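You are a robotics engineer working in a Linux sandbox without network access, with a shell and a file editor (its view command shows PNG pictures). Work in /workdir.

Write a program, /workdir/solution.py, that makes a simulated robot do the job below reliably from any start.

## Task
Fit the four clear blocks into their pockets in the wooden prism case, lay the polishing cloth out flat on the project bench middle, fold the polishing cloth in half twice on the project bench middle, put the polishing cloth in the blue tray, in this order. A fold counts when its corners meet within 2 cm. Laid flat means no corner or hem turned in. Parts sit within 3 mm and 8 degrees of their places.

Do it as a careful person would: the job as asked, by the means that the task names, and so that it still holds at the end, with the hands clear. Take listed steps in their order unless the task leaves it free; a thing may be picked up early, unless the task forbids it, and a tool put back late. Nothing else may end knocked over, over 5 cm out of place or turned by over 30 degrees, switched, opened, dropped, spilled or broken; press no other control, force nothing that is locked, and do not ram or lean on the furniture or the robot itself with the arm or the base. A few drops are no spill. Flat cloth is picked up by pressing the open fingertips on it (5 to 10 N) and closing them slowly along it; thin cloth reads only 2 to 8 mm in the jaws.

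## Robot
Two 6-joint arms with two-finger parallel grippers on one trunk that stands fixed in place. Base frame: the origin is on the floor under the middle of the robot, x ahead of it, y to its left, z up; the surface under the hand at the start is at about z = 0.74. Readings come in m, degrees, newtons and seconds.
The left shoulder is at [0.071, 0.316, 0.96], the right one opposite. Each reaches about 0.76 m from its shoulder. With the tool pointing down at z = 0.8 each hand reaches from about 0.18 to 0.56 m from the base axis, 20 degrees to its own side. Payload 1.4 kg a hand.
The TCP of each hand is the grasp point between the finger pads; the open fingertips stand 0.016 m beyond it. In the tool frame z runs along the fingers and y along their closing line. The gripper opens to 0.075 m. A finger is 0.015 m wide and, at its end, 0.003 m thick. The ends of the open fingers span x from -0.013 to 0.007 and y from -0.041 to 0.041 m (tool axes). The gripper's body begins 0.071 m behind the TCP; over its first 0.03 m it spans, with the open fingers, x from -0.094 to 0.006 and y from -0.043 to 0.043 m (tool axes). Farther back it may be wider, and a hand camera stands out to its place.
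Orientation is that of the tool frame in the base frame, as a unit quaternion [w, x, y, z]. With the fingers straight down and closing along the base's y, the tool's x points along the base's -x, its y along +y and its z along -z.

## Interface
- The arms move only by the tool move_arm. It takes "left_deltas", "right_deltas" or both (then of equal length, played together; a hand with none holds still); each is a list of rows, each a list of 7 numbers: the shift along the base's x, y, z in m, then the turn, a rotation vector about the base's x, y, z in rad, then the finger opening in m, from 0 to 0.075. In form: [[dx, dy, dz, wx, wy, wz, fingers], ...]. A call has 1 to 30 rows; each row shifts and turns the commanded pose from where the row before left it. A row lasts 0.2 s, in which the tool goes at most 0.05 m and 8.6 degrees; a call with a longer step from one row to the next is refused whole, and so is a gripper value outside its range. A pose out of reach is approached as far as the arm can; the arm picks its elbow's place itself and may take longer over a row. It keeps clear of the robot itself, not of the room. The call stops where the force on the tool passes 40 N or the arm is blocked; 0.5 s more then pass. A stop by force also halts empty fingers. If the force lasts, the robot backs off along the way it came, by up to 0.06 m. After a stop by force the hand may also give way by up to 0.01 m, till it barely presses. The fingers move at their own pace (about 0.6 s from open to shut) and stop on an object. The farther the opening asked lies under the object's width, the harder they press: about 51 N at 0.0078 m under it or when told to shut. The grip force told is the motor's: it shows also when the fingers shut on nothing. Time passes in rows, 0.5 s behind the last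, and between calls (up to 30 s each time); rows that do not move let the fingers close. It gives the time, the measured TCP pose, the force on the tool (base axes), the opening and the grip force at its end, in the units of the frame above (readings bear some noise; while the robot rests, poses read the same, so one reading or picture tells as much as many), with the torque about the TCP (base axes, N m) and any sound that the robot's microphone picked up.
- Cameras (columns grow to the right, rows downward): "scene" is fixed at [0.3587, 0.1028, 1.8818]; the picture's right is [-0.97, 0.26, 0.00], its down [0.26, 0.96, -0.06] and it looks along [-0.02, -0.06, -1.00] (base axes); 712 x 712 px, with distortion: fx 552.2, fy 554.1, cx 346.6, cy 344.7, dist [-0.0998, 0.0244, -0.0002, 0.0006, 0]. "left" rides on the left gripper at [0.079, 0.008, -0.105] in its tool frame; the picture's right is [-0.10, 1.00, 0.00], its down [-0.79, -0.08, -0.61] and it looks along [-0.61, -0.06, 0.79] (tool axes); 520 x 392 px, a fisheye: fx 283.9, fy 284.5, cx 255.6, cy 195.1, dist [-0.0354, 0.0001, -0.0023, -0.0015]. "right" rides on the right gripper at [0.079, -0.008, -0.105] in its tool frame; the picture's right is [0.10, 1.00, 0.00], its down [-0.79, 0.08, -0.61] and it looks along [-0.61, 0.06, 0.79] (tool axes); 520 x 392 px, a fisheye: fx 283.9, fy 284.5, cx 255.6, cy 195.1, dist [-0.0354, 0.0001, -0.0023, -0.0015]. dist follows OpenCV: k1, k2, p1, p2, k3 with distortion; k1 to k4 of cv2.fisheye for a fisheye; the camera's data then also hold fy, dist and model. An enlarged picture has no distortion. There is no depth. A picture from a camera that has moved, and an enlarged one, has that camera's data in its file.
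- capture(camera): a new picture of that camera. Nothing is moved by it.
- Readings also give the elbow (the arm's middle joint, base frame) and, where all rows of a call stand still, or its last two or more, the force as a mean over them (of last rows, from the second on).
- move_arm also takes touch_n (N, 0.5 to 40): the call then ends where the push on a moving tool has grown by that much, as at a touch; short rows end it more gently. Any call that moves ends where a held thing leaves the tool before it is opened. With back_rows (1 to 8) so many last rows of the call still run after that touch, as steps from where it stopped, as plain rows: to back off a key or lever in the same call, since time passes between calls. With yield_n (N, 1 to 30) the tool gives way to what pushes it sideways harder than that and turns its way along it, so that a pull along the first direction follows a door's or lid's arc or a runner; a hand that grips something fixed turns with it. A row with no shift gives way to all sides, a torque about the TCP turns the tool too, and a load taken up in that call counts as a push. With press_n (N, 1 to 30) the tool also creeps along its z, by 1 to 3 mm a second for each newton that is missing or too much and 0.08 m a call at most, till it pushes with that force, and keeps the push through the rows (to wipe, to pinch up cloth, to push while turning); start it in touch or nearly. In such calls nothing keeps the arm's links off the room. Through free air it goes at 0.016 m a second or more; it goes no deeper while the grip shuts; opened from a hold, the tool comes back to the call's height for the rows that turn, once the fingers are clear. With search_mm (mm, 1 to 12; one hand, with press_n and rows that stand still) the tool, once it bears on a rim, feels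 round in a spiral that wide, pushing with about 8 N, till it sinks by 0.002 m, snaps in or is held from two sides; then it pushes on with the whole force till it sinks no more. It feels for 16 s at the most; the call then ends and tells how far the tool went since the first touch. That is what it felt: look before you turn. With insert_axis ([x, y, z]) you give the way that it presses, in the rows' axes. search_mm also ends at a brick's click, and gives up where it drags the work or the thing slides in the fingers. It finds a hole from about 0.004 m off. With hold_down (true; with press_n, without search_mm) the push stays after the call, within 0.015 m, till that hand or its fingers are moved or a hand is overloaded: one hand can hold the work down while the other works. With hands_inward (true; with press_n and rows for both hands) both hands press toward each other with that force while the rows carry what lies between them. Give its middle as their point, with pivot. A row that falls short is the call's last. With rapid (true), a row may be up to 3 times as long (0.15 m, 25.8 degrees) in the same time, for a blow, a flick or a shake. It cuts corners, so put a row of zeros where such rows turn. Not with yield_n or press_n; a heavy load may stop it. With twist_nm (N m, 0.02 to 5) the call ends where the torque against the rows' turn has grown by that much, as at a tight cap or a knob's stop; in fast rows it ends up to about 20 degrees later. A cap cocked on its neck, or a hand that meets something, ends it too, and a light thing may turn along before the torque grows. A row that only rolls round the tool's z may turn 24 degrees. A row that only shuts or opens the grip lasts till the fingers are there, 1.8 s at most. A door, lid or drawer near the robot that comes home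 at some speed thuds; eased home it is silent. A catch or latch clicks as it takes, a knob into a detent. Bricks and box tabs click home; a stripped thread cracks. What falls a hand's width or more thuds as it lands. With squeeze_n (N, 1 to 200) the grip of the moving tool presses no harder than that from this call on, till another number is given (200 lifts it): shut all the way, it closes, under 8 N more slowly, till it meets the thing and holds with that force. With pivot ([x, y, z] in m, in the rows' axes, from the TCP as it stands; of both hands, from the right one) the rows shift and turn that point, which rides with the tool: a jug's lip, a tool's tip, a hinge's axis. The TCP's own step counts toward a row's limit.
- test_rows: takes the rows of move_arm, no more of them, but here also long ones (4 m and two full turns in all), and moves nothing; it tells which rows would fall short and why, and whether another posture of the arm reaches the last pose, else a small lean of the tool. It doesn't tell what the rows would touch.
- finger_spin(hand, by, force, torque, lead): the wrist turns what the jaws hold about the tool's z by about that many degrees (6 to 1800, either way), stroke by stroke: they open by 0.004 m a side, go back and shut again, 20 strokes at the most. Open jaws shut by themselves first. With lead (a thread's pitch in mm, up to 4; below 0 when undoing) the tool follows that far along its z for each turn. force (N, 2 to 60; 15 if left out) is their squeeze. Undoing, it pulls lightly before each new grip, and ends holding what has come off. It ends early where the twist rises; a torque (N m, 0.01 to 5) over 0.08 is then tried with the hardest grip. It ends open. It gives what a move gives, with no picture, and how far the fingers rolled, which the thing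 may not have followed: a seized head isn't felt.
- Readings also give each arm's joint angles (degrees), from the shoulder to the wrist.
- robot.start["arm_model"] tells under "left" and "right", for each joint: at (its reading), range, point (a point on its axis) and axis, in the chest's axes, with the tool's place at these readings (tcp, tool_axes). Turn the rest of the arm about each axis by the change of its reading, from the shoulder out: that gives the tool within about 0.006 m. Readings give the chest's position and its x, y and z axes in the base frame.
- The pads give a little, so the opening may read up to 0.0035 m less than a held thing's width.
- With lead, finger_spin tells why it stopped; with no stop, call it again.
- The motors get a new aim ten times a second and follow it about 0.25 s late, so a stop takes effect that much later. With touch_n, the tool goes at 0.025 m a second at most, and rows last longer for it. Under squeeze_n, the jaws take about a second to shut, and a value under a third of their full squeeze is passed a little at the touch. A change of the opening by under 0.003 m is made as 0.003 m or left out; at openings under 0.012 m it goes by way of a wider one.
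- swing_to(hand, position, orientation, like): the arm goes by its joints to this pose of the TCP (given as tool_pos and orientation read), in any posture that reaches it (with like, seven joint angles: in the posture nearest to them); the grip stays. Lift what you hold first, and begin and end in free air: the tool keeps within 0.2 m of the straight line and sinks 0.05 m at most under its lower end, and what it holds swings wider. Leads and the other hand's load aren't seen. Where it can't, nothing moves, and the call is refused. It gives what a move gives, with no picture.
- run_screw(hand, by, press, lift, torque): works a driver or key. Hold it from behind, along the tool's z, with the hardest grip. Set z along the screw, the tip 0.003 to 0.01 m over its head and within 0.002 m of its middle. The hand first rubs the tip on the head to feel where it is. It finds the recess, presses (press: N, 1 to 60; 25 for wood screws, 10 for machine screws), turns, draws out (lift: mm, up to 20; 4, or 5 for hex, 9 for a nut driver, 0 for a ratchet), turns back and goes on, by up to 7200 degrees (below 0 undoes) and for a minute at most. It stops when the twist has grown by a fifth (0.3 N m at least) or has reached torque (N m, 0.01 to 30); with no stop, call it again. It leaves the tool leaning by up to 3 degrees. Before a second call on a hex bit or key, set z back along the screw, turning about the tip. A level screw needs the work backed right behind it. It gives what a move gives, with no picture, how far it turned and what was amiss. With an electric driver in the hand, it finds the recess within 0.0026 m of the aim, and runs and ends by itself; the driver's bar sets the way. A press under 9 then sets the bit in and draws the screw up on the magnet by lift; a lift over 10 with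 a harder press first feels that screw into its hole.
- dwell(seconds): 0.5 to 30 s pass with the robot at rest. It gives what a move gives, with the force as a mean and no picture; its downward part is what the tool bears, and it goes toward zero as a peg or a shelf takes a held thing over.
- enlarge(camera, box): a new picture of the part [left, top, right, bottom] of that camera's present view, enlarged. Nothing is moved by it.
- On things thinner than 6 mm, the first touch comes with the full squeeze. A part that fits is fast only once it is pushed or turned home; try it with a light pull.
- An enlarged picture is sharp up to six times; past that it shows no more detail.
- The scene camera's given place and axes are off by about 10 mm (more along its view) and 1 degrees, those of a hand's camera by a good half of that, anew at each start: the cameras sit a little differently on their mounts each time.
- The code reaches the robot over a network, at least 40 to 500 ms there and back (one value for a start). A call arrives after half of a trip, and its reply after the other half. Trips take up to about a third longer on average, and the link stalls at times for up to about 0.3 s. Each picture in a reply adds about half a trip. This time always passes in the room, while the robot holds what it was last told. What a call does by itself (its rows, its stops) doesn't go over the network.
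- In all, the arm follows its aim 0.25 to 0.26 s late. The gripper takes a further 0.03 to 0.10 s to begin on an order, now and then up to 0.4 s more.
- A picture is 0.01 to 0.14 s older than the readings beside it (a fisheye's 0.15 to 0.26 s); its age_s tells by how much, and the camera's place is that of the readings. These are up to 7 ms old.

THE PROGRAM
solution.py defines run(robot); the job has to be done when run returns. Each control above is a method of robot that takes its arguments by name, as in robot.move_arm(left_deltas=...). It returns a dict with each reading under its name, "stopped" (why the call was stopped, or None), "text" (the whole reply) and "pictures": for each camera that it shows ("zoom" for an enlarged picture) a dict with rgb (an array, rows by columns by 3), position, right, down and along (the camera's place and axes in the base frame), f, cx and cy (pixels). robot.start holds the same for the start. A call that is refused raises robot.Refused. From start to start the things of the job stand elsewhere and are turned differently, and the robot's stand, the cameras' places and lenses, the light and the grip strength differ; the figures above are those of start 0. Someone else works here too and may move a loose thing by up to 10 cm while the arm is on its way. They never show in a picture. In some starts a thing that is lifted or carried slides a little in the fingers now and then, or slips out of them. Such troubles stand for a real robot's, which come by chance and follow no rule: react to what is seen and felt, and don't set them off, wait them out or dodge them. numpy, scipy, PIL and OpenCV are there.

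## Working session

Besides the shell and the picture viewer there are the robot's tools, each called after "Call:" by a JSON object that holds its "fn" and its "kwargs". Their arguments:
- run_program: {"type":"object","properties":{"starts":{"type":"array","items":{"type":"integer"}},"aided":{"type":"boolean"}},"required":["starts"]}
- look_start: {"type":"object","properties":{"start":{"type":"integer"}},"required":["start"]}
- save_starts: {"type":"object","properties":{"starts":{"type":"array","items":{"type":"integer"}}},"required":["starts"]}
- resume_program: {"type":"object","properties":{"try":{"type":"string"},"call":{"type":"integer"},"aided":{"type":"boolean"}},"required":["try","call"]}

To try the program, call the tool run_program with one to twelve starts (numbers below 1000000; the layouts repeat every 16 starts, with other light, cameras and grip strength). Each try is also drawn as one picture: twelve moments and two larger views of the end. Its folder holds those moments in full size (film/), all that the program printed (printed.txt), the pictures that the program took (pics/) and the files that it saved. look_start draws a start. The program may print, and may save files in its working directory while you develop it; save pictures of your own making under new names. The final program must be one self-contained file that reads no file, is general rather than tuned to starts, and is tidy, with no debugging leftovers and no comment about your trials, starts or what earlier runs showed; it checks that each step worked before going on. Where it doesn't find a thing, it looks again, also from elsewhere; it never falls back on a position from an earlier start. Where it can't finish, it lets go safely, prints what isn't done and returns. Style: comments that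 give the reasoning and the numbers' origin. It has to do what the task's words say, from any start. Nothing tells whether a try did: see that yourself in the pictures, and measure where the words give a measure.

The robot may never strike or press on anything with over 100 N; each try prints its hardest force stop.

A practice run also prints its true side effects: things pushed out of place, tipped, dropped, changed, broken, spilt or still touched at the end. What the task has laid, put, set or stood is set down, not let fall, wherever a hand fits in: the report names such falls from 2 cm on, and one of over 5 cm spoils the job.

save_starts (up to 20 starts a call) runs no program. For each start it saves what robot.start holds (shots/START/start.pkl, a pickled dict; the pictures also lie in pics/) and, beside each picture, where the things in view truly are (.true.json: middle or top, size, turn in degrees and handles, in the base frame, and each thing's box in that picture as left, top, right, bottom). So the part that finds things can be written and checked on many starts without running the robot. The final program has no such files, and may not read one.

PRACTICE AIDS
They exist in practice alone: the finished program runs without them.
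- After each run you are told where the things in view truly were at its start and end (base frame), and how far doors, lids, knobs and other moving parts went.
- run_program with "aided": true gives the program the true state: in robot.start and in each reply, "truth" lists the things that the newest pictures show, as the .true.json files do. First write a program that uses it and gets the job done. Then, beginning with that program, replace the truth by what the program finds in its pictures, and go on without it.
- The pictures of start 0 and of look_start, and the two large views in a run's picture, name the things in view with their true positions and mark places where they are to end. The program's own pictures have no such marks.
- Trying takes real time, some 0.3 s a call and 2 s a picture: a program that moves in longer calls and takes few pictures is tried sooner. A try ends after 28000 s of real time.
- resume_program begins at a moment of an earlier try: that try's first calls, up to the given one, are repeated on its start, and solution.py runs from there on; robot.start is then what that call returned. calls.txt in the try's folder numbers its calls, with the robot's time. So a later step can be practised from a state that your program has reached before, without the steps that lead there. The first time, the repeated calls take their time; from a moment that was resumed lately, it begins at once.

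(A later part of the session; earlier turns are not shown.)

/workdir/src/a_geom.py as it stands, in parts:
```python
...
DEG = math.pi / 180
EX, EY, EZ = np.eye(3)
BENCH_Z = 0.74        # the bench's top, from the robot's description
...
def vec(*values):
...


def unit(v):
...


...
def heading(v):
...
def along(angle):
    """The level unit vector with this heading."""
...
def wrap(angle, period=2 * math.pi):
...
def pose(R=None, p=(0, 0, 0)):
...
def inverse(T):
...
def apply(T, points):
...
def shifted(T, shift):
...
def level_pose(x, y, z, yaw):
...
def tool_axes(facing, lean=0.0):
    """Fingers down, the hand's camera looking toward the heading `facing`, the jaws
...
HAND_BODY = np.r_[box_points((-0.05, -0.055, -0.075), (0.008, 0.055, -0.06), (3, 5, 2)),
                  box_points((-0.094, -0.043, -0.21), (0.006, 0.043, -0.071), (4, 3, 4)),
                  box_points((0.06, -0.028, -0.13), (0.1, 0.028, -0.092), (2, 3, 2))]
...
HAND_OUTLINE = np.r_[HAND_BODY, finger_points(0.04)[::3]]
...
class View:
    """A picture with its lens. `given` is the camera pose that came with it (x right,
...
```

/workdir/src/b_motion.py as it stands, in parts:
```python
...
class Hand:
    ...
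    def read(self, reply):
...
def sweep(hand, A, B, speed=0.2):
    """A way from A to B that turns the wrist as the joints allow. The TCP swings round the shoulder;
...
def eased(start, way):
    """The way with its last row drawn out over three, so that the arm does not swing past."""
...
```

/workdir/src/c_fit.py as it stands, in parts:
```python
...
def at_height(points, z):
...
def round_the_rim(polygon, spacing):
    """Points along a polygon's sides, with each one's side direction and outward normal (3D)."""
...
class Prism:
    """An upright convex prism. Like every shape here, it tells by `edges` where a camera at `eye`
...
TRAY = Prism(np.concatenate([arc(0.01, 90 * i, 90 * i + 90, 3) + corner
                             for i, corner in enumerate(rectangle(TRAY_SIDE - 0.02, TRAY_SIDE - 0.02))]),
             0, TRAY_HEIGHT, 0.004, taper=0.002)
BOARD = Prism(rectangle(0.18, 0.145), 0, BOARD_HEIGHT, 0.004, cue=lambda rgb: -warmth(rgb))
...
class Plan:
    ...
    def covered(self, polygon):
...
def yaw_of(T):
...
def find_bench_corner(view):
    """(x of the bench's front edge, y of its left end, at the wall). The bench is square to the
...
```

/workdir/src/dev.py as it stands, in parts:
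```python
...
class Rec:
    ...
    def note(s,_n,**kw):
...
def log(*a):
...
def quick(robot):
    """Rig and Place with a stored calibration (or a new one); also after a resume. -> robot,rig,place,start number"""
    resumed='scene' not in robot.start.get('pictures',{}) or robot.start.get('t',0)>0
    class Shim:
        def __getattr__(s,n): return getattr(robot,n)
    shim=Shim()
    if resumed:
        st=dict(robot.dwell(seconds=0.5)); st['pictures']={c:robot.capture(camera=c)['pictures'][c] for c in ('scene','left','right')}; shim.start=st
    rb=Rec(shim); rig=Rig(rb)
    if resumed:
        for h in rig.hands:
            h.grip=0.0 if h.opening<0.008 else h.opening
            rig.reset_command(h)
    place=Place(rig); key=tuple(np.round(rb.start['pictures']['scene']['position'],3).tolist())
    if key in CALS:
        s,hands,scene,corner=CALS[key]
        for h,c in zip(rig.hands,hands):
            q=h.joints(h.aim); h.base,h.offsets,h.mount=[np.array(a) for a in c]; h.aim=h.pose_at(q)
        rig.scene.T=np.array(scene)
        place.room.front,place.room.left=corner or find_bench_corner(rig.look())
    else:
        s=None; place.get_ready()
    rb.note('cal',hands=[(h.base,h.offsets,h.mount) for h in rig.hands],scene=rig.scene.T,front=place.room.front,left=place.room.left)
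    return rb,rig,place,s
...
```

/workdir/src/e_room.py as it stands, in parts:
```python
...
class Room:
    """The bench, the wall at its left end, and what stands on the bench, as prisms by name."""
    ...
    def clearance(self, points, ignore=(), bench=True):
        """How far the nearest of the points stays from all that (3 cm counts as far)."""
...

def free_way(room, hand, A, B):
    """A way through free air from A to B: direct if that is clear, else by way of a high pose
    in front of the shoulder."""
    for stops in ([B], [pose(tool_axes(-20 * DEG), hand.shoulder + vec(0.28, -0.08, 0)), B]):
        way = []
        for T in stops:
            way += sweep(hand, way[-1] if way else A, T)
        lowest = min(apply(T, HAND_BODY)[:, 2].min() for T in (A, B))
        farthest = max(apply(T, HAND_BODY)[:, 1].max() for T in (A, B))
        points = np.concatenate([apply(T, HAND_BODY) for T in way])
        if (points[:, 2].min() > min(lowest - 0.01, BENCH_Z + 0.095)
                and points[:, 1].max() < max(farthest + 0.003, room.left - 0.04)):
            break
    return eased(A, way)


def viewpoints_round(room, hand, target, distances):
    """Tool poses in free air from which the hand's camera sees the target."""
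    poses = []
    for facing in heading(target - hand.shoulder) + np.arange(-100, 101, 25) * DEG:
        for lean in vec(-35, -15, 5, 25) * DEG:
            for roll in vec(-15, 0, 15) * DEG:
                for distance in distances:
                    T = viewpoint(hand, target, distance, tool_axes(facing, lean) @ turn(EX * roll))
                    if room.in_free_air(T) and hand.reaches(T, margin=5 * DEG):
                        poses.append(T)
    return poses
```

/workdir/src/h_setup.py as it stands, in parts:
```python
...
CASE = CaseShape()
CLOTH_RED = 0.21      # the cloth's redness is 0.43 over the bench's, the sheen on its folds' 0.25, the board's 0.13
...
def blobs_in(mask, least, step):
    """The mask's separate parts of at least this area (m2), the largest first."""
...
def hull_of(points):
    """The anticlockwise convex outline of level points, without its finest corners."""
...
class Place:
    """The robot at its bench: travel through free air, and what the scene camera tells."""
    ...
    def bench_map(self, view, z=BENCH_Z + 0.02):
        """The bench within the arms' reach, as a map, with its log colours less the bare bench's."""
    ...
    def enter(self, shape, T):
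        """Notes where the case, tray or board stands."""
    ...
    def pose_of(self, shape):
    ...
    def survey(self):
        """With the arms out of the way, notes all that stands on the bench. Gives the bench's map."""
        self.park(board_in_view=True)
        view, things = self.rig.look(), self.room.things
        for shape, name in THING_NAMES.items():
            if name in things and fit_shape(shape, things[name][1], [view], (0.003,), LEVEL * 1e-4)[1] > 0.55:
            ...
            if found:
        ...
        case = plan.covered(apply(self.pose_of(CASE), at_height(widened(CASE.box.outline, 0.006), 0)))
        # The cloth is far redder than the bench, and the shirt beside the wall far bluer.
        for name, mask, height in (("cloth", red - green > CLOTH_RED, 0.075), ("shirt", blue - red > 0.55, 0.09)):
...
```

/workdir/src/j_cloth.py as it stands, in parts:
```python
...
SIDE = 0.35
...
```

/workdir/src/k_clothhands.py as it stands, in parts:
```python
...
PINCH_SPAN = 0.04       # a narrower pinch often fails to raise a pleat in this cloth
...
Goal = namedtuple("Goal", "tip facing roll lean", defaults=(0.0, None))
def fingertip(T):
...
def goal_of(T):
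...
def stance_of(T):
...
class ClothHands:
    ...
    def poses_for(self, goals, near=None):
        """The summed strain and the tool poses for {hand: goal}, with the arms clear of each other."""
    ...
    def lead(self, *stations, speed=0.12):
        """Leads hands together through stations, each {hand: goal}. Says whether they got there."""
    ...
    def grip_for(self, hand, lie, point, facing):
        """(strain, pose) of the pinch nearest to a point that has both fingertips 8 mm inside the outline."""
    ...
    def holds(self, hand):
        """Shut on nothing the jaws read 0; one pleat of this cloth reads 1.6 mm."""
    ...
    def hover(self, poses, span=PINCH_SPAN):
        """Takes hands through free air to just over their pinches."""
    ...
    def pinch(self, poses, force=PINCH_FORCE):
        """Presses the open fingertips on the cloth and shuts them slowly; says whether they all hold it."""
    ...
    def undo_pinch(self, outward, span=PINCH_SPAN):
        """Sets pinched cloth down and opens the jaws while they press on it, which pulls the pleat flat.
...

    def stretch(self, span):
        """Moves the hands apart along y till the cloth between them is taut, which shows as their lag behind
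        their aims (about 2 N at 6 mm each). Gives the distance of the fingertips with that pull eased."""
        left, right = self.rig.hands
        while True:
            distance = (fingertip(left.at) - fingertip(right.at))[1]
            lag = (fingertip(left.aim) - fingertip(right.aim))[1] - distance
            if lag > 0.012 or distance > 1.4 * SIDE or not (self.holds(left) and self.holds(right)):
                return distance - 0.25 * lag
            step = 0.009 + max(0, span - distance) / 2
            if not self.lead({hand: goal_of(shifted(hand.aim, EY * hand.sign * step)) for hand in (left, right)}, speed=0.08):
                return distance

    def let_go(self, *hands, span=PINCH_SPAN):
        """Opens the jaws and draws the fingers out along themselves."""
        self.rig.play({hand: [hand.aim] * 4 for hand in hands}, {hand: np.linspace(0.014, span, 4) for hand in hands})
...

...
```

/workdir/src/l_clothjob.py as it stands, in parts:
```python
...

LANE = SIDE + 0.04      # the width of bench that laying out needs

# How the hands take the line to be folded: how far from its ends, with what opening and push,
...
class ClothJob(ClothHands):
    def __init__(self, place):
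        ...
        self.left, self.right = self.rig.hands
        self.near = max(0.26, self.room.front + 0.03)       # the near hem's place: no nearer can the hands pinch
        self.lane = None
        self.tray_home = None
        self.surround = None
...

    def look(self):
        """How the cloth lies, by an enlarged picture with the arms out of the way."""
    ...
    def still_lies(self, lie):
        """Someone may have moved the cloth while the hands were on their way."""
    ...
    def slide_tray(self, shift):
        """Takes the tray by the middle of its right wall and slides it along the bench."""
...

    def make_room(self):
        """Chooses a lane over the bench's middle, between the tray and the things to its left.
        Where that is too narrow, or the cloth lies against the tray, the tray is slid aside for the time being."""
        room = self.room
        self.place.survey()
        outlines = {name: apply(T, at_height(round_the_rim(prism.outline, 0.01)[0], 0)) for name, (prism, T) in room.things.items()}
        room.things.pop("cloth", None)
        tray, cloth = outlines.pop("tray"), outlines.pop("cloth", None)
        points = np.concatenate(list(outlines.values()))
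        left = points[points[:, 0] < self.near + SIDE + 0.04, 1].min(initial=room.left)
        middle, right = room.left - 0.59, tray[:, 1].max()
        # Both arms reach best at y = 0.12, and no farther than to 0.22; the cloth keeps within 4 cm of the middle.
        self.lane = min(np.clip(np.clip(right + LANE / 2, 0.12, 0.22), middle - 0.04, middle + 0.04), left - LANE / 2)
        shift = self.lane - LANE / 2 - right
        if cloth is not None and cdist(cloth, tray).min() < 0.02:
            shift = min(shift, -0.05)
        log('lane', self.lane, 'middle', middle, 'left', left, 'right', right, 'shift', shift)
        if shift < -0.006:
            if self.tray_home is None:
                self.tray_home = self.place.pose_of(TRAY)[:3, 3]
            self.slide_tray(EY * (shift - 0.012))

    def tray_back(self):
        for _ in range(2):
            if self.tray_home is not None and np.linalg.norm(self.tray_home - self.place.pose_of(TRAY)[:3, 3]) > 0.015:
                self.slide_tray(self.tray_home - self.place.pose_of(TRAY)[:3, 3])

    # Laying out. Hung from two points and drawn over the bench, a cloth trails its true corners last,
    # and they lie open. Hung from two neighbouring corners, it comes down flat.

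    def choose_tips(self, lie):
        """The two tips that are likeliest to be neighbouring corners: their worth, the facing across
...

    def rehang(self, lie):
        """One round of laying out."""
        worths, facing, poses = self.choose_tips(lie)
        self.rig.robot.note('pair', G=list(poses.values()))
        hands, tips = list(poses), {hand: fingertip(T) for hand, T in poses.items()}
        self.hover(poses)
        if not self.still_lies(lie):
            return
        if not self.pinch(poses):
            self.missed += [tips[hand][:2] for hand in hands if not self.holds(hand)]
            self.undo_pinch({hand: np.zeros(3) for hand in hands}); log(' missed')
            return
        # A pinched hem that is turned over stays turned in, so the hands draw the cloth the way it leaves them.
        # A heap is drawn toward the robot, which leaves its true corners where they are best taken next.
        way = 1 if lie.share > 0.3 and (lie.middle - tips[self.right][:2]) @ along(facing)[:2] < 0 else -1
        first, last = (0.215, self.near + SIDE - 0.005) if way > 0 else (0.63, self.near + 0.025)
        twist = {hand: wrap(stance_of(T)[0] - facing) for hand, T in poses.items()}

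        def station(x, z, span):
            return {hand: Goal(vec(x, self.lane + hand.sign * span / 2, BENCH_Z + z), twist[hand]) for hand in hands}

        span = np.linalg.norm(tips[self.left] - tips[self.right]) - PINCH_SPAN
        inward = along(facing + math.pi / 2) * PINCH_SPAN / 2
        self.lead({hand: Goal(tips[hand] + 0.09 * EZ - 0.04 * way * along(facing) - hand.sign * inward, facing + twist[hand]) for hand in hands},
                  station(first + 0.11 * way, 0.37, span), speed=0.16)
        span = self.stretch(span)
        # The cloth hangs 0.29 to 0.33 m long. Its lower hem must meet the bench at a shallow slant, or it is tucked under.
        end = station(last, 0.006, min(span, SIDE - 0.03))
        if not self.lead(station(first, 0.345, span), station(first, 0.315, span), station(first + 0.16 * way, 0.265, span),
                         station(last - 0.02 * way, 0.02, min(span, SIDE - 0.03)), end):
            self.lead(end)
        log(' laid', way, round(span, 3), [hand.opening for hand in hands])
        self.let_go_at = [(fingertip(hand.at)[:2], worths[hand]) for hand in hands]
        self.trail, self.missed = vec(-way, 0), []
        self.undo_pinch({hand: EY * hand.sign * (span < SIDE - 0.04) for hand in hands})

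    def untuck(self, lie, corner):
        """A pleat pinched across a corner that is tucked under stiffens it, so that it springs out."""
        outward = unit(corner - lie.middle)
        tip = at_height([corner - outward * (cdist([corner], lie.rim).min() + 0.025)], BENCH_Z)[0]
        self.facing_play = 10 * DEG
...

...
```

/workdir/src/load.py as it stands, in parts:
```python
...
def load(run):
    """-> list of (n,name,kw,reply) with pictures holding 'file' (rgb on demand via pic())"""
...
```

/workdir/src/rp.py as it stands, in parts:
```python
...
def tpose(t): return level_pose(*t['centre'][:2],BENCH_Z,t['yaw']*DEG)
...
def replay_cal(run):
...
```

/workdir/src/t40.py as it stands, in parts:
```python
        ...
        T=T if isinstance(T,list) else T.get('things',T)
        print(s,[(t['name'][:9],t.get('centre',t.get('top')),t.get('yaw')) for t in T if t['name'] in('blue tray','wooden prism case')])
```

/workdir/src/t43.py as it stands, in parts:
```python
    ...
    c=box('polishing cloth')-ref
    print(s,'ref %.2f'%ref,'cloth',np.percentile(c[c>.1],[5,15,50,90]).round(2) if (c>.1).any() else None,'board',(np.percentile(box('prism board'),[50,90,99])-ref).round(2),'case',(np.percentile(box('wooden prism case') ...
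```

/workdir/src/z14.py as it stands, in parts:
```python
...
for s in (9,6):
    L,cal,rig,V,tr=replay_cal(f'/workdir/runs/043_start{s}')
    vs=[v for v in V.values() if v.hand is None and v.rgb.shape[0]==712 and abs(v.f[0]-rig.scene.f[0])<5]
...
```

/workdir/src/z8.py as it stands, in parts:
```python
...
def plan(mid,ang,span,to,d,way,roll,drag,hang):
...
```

```bash
cd /workdir; cp src/l_clothjob.py src/l_old2.txt; cat src/t31.py; python3 - <<'E'
import re
p='/workdir/src/e_room.py'; s=open(p).read()
old=s[s.index('def free_way'):s.index('def viewpoints_round')]
new='''def drawn_in(hand, T):
    """T brought up to the height of free travel and, if far out, nearer to the shoulder."""
    out = (T[:3, 3] - hand.shoulder) * vec(1, 1, 0)
    return pose(tool_axes(heading(out), 10 * DEG), hand.shoulder + unit(out) * np.clip(np.linalg.norm(out), 0.28, 0.4) - 0.03 * EZ)


def free_way(room, hand, A, B):
    """A way through free air from A to B: direct if that is clear, else by way of high poses near the shoulder."""
    def margins(poses):
        points = np.concatenate([apply(T, HAND_BODY) for T in poses])
        return vec(min(points[:, 2].min() - BENCH_Z - 0.105, 0), min(room.left - 0.037 - points[:, 1].max(), 0),
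                   min(room.clearance(apply(T, HAND_OUTLINE), room.things.keys() - {"tub"}, bench=False) for T in poses))

    for stops in ([B], [drawn_in(hand, A), B], [drawn_in(hand, B), B], [pose(tool_axes(-20 * DEG), hand.shoulder + vec(0.28, -0.08, 0)), B]):
        way = []
        for T in stops:
            way += sweep(hand, way[-1] if way else A, T)
        if np.all(margins(way) > margins([A, B]) - vec(0.01, 0.003, 0.005)):
            break
    return eased(A, way)


'''
open(p,'w').write(s.replace(old,new))
p='/workdir/src/h_setup.py'; s=open(p).read()
old=s[s.index('        # The cloth is far redder than the bench, and the shirt'):]
new='''        x, y = (plan.xy - (self.room.front, self.room.left)).transpose(2, 0, 1)
        # The cloth is far redder than the bench, and the shirt beside the wall far bluer.
        # The grey tub stands in the far right corner, and goes on where the shelves hide it.
        for name, mask, height, onward in (("cloth", red - green > CLOTH_RED, 0.075, 0), ("shirt", blue - red > 0.55, 0.09, 0),
                                           ("tub", (red < -0.25) & (abs(x - 0.41) < 0.08) & (abs(y + 0.97) < 0.17), 0.13, 0.15)):
            things.pop(name, None)
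            for blob in blobs_in(ndimage.binary_opening(mask & ~plan.taken & ~case, iterations=2), 0.001, plan.step)[:1]:
                outline = hull_of(np.r_[plan.xy[blob], plan.xy[blob] + (onward, 0)])
                things[name] = Prism(outline - outline.mean(0), 0, height), level_pose(*outline.mean(0), BENCH_Z, 0)
                plan.taken |= ndimage.binary_dilation(plan.covered(outline), iterations=5)
        return plan
'''
open(p,'w').write(s.replace(old,new))
E
cat > src/z16.py <<'E'
from rp import *
ims=[]
for s in range(16):
    st=pickle.load(open(f'/workdir/shots/{s}/start.pkl','rb')); v=View(st['pictures']['scene'])
    pl=Place.__new__(Place); pl.room=Room(*find_bench_corner(v)); plan=pl.bench_map(v)
    red,green,blue=plan.logs.transpose(2,0,1); x,y=(plan.xy-(pl.room.front,pl.room.left)).transpose(2,0,1)
    mask=(red<-0.25)&(abs(x-0.41)<0.08)&(abs(y+0.97)<0.17)&(blue-red<0.55)
    im=plan.rgb.astype(np.uint8).copy()
    for blob in blobs_in(ndimage.binary_opening(mask,iterations=2),0.001,plan.step)[:1]:
        o=hull_of(np.r_[plan.xy[blob],plan.xy[blob]+(0.15,0)]); c=plan.covered(o); im[c&~ndimage.binary_erosion(c,iterations=2)]=(255,0,0)
    im=np.ascontiguousarray(im.transpose(1,0,2)[::-1,::-1])[:,300:]; ims.append(cv2.resize(im,(240,280)))
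Image.fromarray(np.vstack([np.hstack(ims[i:i+8]) for i in range(0,16,8)])).save('/workdir/v/a.png')
E
cd src; python3 z16.py
```

```text
from rp import *
import pickle
C=pickle.load(open('/workdir/v/cal6.pkl','rb')); out={}
def key(L): return tuple(np.round(L[0][3]['pictures']['scene']['position'],3).tolist())
for s in C:
    L=load(f'/workdir/runs/006_start{s}'); print(s,[type(x).__name__ for x in C[s]])
    out[key(L)]=(s,[[np.round(a,6).tolist() for a in h] for h in C[s][0]],np.round(C[s][1],6).tolist(),None)
for f in sorted(glob.glob('/workdir/runs/0*_start*/log.pkl')):
    d=os.path.dirname(f); L=load(d); cal=[kw for n,name,kw,r in L if name=='note:cal' and 'hands' in kw]
    if cal and L[0][3].get('pictures') and L[0][3].get('t',0)==0:
        s=int(d.split('start')[1]); out[key(L)]=(s,[[np.round(a,6).tolist() for a in h] for h in cal[0]['hands']],np.round(cal[0]['scene'],6).tolist(),(float(cal[0]['front']),float(cal[0]['left'])) if 'front' in cal[0] else None)
print(sorted((v[0],v[3]) for v in out.values()))
open('/workdir/src/cals.py','w').write('CALS='+repr(out)+'\n')
```

View /workdir/v/a.png

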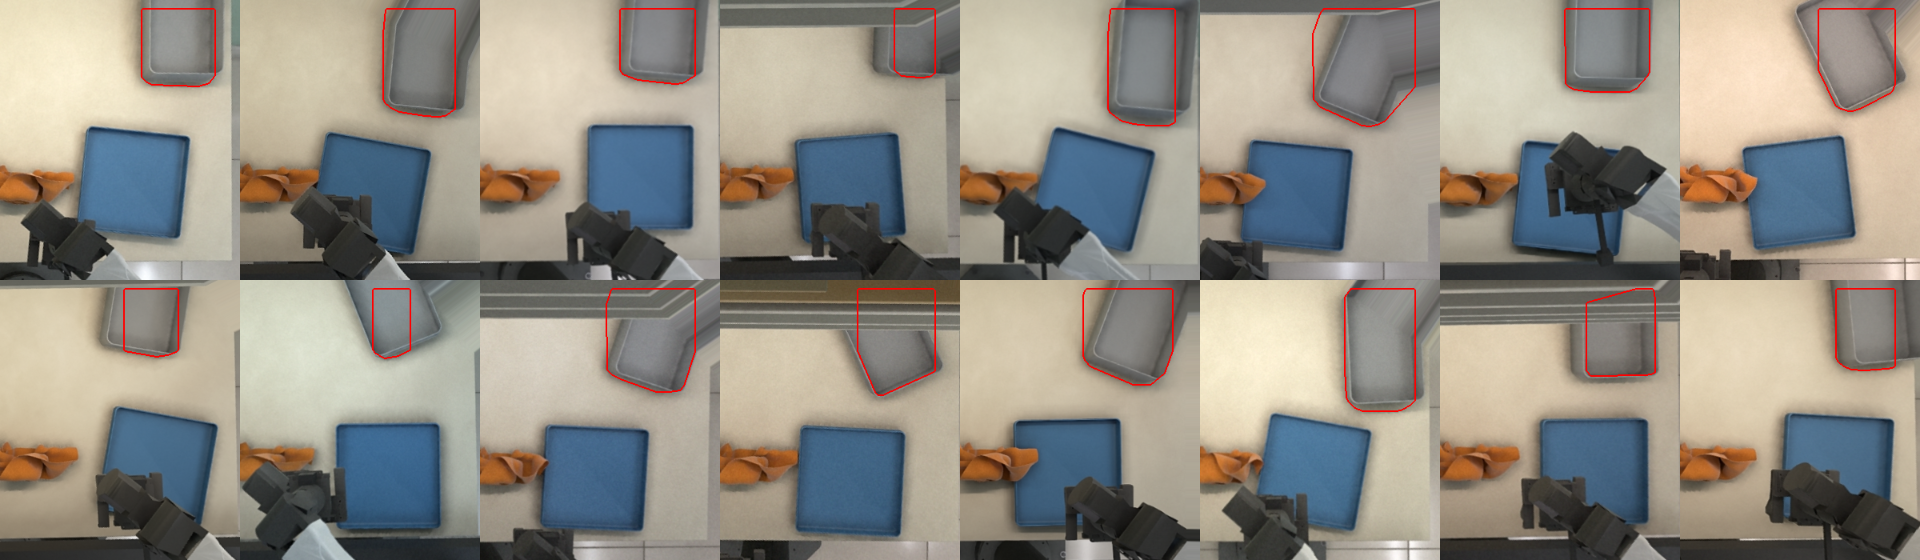

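```bash
cd /workdir; python3 - <<'E'
p='/workdir/src/h_setup.py'; s=open(p).read()
s=s.replace('''("tub", (red < -0.25) & (abs(x - 0.41) < 0.08) & (abs(y + 0.97) < 0.17), 0.13, 0.15)):''','''("tub", grey & (abs(x - 0.41) < 0.08) & (abs(y + 0.97) < 0.17), 0.13, 0.15)):''')
s=s.replace('''        x, y = (plan.xy - (self.room.front, self.room.left)).transpose(2, 0, 1)
''','''        x, y = (plan.xy - (self.room.front, self.room.left)).transpose(2, 0, 1)
        grey = ndimage.binary_closing(red < -0.22, iterations=3)
''')
open(p,'w').write(s)
p='/workdir/src/l_clothjob.py'; s=open(p).read()
s=s.replace('''LANE = SIDE + 0.04      # the width of bench that laying out needs
''','''SQUARE = np.array([[1, 1, 0], [-1, 1, 0], [-1, -1, 0], [1, -1, 0]]) * SIDE / 2
''')
s=s.replace('''        self.near = max(0.26, self.room.front + 0.03)       # the near hem's place: no nearer can the hands pinch
        self.lane = None
''','''        self.lane = None        # the pose of the cloth's middle when it is laid out
''')
old=s[s.index('    def make_room'):s.index('    def tray_back')]
new='''    def make_room(self):
        """Chooses where on the bench's middle the cloth is to lie. That middle is to the robot's left, so the
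        cloth is turned to bring its far right corner within reach. The tray is slid aside if it is in the way."""
        room = self.room
        self.place.survey()
        heap = room.things.pop("cloth", None)
        rim = at_height(round_the_rim(SQUARE[:, :2], 0.02)[0], 0.005)

        def lane_at(aside, slant):
            # The hands can't begin to lay it down nearer than 0.215 m, and must draw it out by some centimetres.
            x = max(0.26 + SIDE / 2, room.front + 0.02 + SIDE / 2 * (math.cos(slant) - math.sin(slant)))
            return level_pose(x, room.left - 0.59 + aside, BENCH_Z, slant)

        def fault(placing):
            lane = lane_at(*placing)
            reach = max(np.linalg.norm((apply(lane, SQUARE[0] * vec(1, hand.sign, 1)) - hand.shoulder)[:2]) for hand in self.rig.hands)
            return ((placing[0] / 0.04) ** 2 + (placing[1] / (15 * DEG)) ** 2 + (max(0, reach - 0.56) / 0.03) ** 2
                    + 6 * (1 - room.clearance(apply(lane, rim), ("tray",), bench=False) / 0.03) ** 2)

        self.lane = lane_at(*min(itertools.product(np.arange(-0.07, 0.045, 0.01), np.arange(-15, 1, 2.5) * DEG), key=fault))
        tray = apply(self.place.pose_of(TRAY), at_height(round_the_rim(TRAY.outline, 0.01)[0], 0))
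        shift = -SIDE / 2 - 0.035 - apply(inverse(self.lane), tray)[:, 1].max()
        if heap and cdist(apply(heap[1], at_height(round_the_rim(heap[0].outline, 0.01)[0], 0)), tray).min() < 0.02:
            shift = min(shift, -0.05)
        log('lane', self.lane[:2, 3], yaw_of(self.lane) / DEG, 'middle', room.left - 0.59, 'shift', shift, list(room.things))
        if shift < -0.012:
            if self.tray_home is None:
                self.tray_home = self.place.pose_of(TRAY)[:3, 3]
            self.slide_tray(EY * shift)

'''
s=s.replace(old,new)
old=s[s.index('    def rehang'):s.index('    def untuck')]
new='''    def rehang(self, lie):
        """One round of laying out."""
        worths, facing, poses = self.choose_tips(lie)
        # A pinched hem that is turned over stays turned in, so the hands draw the cloth the way it leaves them.
        # A heap is drawn toward the robot, which leaves its true corners where they are best taken next.
        way = 1 if lie.share > 0.3 and (lie.middle - fingertip(poses[self.right])[:2]) @ along(facing)[:2] < 0 else -1
        self.hang(lie, poses, facing, way, worths)

    def hang(self, lie, poses, facing, way, worths):
        self.rig.robot.note('pair', G=list(poses.values()))
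        hands, tips = list(poses), {hand: fingertip(T) for hand, T in poses.items()}
        self.hover(poses)
        if not self.still_lies(lie):
            return
        if not self.pinch(poses):
            self.missed += [tips[hand][:2] for hand in hands if not self.holds(hand)]
            self.undo_pinch({hand: np.zeros(3) for hand in hands}); log(' missed')
            return
        first, last = (-0.215, SIDE / 2 - 0.005) if way > 0 else (0.19, 0.025 - SIDE / 2)
        twist = {hand: wrap(stance_of(T)[0] - facing) for hand, T in poses.items()}

        def station(x, z, span):
            return {hand: Goal(apply(self.lane, vec(x, hand.sign * span / 2, z)), yaw_of(self.lane) + twist[hand]) for hand in hands}

        pair = len(hands) == 2
        span = max(0.16, np.linalg.norm(tips[self.left] - tips[self.right]) - PINCH_SPAN) if pair else 0
        middle, across = np.mean(list(tips.values()), 0), along(facing + math.pi / 2)
        self.lead({hand: Goal(middle + 0.09 * EZ - 0.04 * way * along(facing) + hand.sign * across * span / 2, facing + twist[hand]) for hand in hands},
                  station(first + 0.11 * way, 0.37, span), speed=0.16)
        span = self.stretch(span) if pair else 0
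        # The cloth hangs 0.29 to 0.33 m long. Its lower hem must meet the bench at a shallow slant, or it is tucked under.
        end = station(last, 0.006, min(span, SIDE - 0.03))
        if not self.lead(station(first, 0.345, span), station(first, 0.315, span), station(first + 0.16 * way, 0.265, span),
                         station(last - 0.02 * way, 0.02, min(span, SIDE - 0.03)), end):
            self.lead(end)
        log(' laid', way, round(span, 3), [hand.opening for hand in hands])
        self.let_go_at = [(fingertip(hand.at)[:2], worths[hand]) for hand in hands]
        self.trail, self.missed = -way * self.lane[:2, 0], []
        self.undo_pinch({hand: self.lane[:3, 1] * hand.sign * (span < SIDE - 0.04) for hand in hands})

'''
s=s.replace(old,new)
open(p,'w').write(s)
p='/workdir/src/k_clothhands.py'; s=open(p).read()
old=s[s.index('    def stretch'):s.index('    def let_go')]
new='''    def stretch(self, span):
        """Moves the hands apart till the cloth between them is taut, which shows as their lag behind their
        aims (about 2 N at 6 mm each). Gives the distance of the fingertips with that pull eased."""
        left, right = self.rig.hands
        apart = unit(fingertip(left.aim) - fingertip(right.aim))
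        while True:
            distance = (fingertip(left.at) - fingertip(right.at)) @ apart
            lag = (fingertip(left.aim) - fingertip(right.aim)) @ apart - distance
            if lag > 0.012 or distance > 1.4 * SIDE or not (self.holds(left) and self.holds(right)):
                return distance - 0.25 * lag
            step = 0.009 + max(0, span - distance) / 2
            if not self.lead({hand: goal_of(shifted(hand.aim, apart * hand.sign * step)) for hand in (left, right)}, speed=0.08):
                return distance

'''
open(p,'w').write(s.replace(old,new))
E
grep -n "def round_the_rim" -A12 src/c_fit.py
cd src; python3 t31.py; python3 - <<'E'
import pickle,numpy as np
K={tuple(np.round(pickle.load(open(f'/workdir/shots/{s}/start.pkl','rb'))['pictures']['scene']['position'],3).tolist()):s for s in range(16)}
open('/workdir/src/keys.py','w').write('KEYS='+repr(K)+'\n')
E
cd ..; cat build.sh; sed -i 's#src/cals.py#src/cals.py src/keys.py#' build.sh; sed -i 's/        s=None; place.get_ready()/        s=KEYS.get(key); place.get_ready()/' src/dev.py
cat > src/e34.py <<'E'
# (left point, right point) as (x,y,z) from the heap's middle; 'end' = that end
VAR={0:((-.02,.04,0),'end'),2:((-.02,.04,.04),'end'),3:('end',(-.01,0,0)),9:((.02,.06,0),'end'),10:((-.01,.09,0),(-.015,-.05,0)),1:((.015,.015,.05),'end'),
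     8:((-.02,.04,0),None),11:('end',None),14:(None,(0,0,0)),15:((-.025,.06,0),(0,-.07,0)),6:((-.02,.04,0),'end'),13:('end',(-.01,0,.04))}
def run(robot):
    robot,rig,place,s=quick(robot); job=ClothJob(place)
    try:
        job.make_room(); job.tag='r0'; lie=job.look(); goals={}; job.facing_play=30*DEG
        for hand,v in zip(rig.hands,VAR[s]):
            if v=='end': goals[hand]=Goal(fingertip(job.grip_for(hand,lie,lie.rim[np.argmax(lie.rim[:,1]*hand.sign)],0)[1]),0)
            elif v: goals[hand]=Goal(vec(*lie.middle,BENCH_Z)+v,0)
        c,poses=job.poses_for(goals); log('strain',c)
        job.hang(lie,poses,0,-1,{h:0 for h in poses})
        job.tag='r1'; job.rehang(job.look()); job.tag='r2'; job.look()
    except Exception:
        import traceback; log(traceback.format_exc())
    log('end',robot.n,_tm.time()-robot.t0)
E
./build.sh e34; cat > src/z17.py <<'E'
from cm import *
for s in (0,2,9,6,12,1):
    L,cal,rig,V,tr=replay_cal(f'/workdir/runs/043_start{s}')
    pl=Place.__new__(Place); pl.rig=rig; pl.room=Room(cal['front'],cal['left']); job=ClothJob(pl)
    for n,sh in (('wooden prism case',CASE),('blue tray',TRAY),('prism board',BOARD)): pl.enter(sh,tpose([t for t in L[0][3]['truth'] if t['name']==n][0]))
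    pl.survey=lambda:None; job.slide_tray=lambda sh:print('  slide',sh); t=time.time(); job.make_room(); print(s,job.lane[:2,3],yaw_of(job.lane)/DEG,cal['left']-.59,time.time()-t)
    for x,z in ((-.105,.37),(-.215,.345),(-.055,.265),(.17,.006),(.08,.37),(.19,.345),(-.15,.006)):
        c,P=job.poses_for({h:Goal(apply(job.lane,vec(x,h.sign*.16,z)),yaw_of(job.lane)) for h in rig.hands}); print('   ',x,z,round(c,1),[(stance_of(T)/DEG).round() for T in P.values()])
E
cd src; python3 z17.py
```

```text
40:def round_the_rim(polygon, spacing):
41-    """Points along a polygon's sides, with each one's side direction and outward normal (3D)."""
42-    lengths = np.linalg.norm(np.roll(polygon, -1, 0) - polygon, axis=1)
43-    counts = np.maximum(1, (lengths / spacing).astype(int))
44-    side = np.repeat(np.arange(len(polygon)), counts)
45-    share = np.concatenate([(np.arange(n) + 0.5) / n for n in counts])
46-    ways, normals = sides_of(polygon)
47-    return (polygon[side] + ways[side] * (share * lengths[side])[:, None],
48-            at_height(ways[side], 0), at_height(normals[side], 0))
49-
50-
51-def warmth(rgb):
52-    """Red against blue: high on wood and bench, low on foam and tray."""
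0 ['list', 'ndarray', 'ndarray', 'ndarray', 'ndarray', 'float64', 'float64']
1 ['list', 'ndarray', 'ndarray', 'ndarray', 'ndarray', 'float64', 'float64']
3 ['list', 'ndarray', 'ndarray', 'ndarray', 'ndarray', 'float64', 'float64']
5 ['list', 'ndarray', 'ndarray', 'ndarray', 'ndarray', 'float64', 'float64']
7 ['list', 'ndarray', 'ndarray', 'ndarray', 'ndarray', 'float64', 'float64']
9 ['list', 'ndarray', 'ndarray', 'ndarray', 'ndarray', 'float64', 'float64']
10 ['list', 'ndarray', 'ndarray', 'ndarray', 'ndarray', 'float64', 'float64']
12 ['list', 'ndarray', 'ndarray', 'ndarray', 'ndarray', 'float64', 'float64']
[(0, (0.261, 0.6980000000000007)), (1, (0.14400000000000002, 0.7970000000000008)), (2, (0.20700000000000002, 0.8480000000000009)), (3, (0.14100000000000001, 0.7970000000000008)), (4, (0.24, 0.7580000000000008)), (5, (0.255, 0.7010000000000007)), (6, (0.153, 0.8450000000000009)), (7, (0.243, 0.7250000000000008)), (9, (0.138, 0.8540000000000009)), (10, (0.258, 0.6980000000000007)), (12, (0.21, 0.8420000000000009)), (13, (0.198, 0.7970000000000008))]
#!/bin/bash
# build.sh eN : library + dev + experiment
cd /workdir; cat src/[a-z]_*.py src/dev.py src/cals.py src/$1.py > solution.py; python3 -m py_compile solution.py && python3 -m pyflakes solution.py 2>/dev/null | head
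0 [0.4706 0.088 ] -5.0 0.10800000000000076 0.028194189071655273
    -0.105 0.37 1.1 [array([-5., 35.]), array([ 1., 42.])]
    -0.215 0.345 1.4 [array([-7., 35.]), array([16., 37.])]
    -0.055 0.265 0.1 [array([-5., 19.]), array([-3., 22.])]
    0.17 0.006 0.5 [array([-5., 30.]), array([-2., 30.])]
    0.08 0.37 1.9 [array([-5., 46.]), array([-3., 51.])]
    0.19 0.345 3.3 [array([-5., 61.]), array([ 2., 61.])]
    -0.15 0.006 0.0 [array([-5., 10.]), array([-5.,  2.])]
2 [0.4357 0.208 ] -12.5 0.2580000000000009 0.014042377471923828
    -0.105 0.37 2.1 [array([-8., 35.]), array([11., 50.])]
    -0.215 0.345 5.1 [array([-2., 39.]), array([-55., -40.])]
    -0.055 0.265 0.8 [array([-12.,  15.]), array([ 9., 30.])]
    0.17 0.006 0.5 [array([-12.,  22.]), array([-12.,  37.])]
    0.08 0.37 2.5 [array([-12.,  42.]), array([12., 53.])]
    0.19 0.345 3.5 [array([-12.,  55.]), array([11., 61.])]
    -0.15 0.006 0.3 [array([-12.,  10.]), array([-11., -10.])]
9 [0.435 0.234] -14.999999999999998 0.2640000000000009 0.021942138671875
    -0.105 0.37 2.3 [array([-13.,  37.]), array([10., 53.])]
    -0.215 0.345 65.4 [array([ 0., 34.]), array([41., 35.])]
    -0.055 0.265 0.7 [array([-15.,  17.]), array([ 2., 35.])]
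    0.17 0.006 0.6 [array([-15.,  26.]), array([-13.,  37.])]
    0.08 0.37 2.7 [array([-15.,  46.]), array([ 0., 61.])]
    0.19 0.345 4.1 [array([-11.,  64.]), array([ 8., 61.])]
    -0.15 0.006 0.1 [array([-15.,  10.]), array([-13.,  -5.])]
  slide [-0.     -0.0292 -0.    ]
6 [0.435 0.235] -14.999999999999998 0.2550000000000009 0.025962114334106445
    -0.105 0.37 2.5 [array([-15.,  39.]), array([10., 53.])]
    -0.215 0.345 64.9 [array([-2., 37.]), array([43., 35.])]
    -0.055 0.265 0.7 [array([-15.,  17.]), array([-2., 39.])]
    0.17 0.006 0.9 [array([-15.,  26.]), array([ 6., 30.])]
    0.08 0.37 2.7 [array([-15.,  46.]), array([ 0., 61.])]
    0.19 0.345 3.8 [array([-13.,  59.]), array([10., 61.])]
    -0.15 0.006 0.2 [array([-15.,  10.]), array([-17.,  -7.])]
  slide [-0.     -0.1441 -0.    ]
12 [0.4387 0.202 ] -12.5 0.2520000000000009 0.015981197357177734
    -0.105 0.37 2.1 [array([-11.,  37.]), array([11., 50.])]
    -0.215 0.345 4.7 [array([-4., 42.]), array([-55., -40.])]
    -0.055 0.265 0.5 [array([-12.,  17.]), array([-3., 36.])]
    0.17 0.006 0.6 [array([-12.,  24.]), array([-3., 32.])]
    0.08 0.37 2.4 [array([-7., 42.]), array([ 9., 53.])]
    0.19 0.345 3.4 [array([-12.,  57.]), array([ 7., 61.])]
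    -0.15 0.006 0.1 [array([-12.,  10.]), array([-12.,  -2.])]
  slide [-0.     -0.0136 -0.    ]
1 [0.435 0.197] -12.5 0.20700000000000085 0.014576435089111328
    -0.105 0.37 2.0 [array([-11.,  35.]), array([ 9., 50.])]
    -0.215 0.345 4.3 [array([-2., 38.]), array([-55., -40.])]
    -0.055 0.265 0.5 [array([-12.,  15.]), array([ 2., 30.])]
    0.17 0.006 0.5 [array([-12.,  24.]), array([-2., 28.])]
    0.08 0.37 2.2 [array([-8., 42.]), array([ 4., 54.])]
    0.19 0.345 3.4 [array([-11.,  59.]), array([ 2., 61.])]
    -0.15 0.006 0.1 [array([-12.,  10.]), array([-12.,   0.])]
```

```bash
cd /workdir; python3 - <<'E'
p='/workdir/src/l_clothjob.py'; s=open(p).read()
old=s[s.index('    def make_room'):s.index('        tray = apply(self.place.pose_of(TRAY)')]
new='''    def make_room(self):
        """Chooses a lane for laying out. The bench's middle is to the robot's left, so the lane is as far to the
        right of it as the right arm's reach demands. The tray is slid aside if it is in the way."""
        room = self.room
        self.place.survey()
        heap = room.things.pop("cloth", None)
        rim = at_height(round_the_rim(SQUARE[:, :2] * 1.06, 0.02)[0], 0.005)
        # The hands can't begin to lay the cloth down nearer than 0.215 m, and must draw it out by some centimetres.
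        x, middle = max(0.26, room.front + 0.025) + SIDE / 2, room.left - 0.59

        def fault(lane):
            reach = np.linalg.norm((apply(lane, SQUARE[3]) - self.right.shoulder)[:2])
            return (((lane[1, 3] - middle) / 0.06) ** 2 + (max(0, reach - 0.59) / 0.02) ** 2
                    + 8 * (1 - room.clearance(apply(lane, rim), ("tray",), bench=False) / 0.03) ** 2)

        self.lane = min((level_pose(x, middle + aside, BENCH_Z, 0) for aside in np.arange(-0.11, 0.045, 0.005)), key=fault)
'''
open(p,'w').write(s.replace(old,new))
E
./build.sh e34; cd src; python3 z17.py | grep -v "^    "
```

```text
  slide [-0.     -0.0459 -0.    ]
0 [0.461 0.063] 0.0 0.10800000000000076 0.005838155746459961
  slide [-0.     -0.0445 -0.    ]
2 [0.435 0.153] 0.0 0.2580000000000009 0.005010843276977539
  slide [-0.     -0.0605 -0.    ]
9 [0.435 0.154] 0.0 0.2640000000000009 0.0045528411865234375
  slide [-0.     -0.1289 -0.    ]
6 [0.435 0.15 ] 0.0 0.2550000000000009 0.004795551300048828
  slide [-0.     -0.1815 -0.    ]
12 [0.435 0.152] 0.0 0.2520000000000009 0.005417585372924805
  slide [-0.     -0.1077 -0.    ]
1 [0.435 0.137] 0.0 0.20700000000000085 0.0053365230560302734
```

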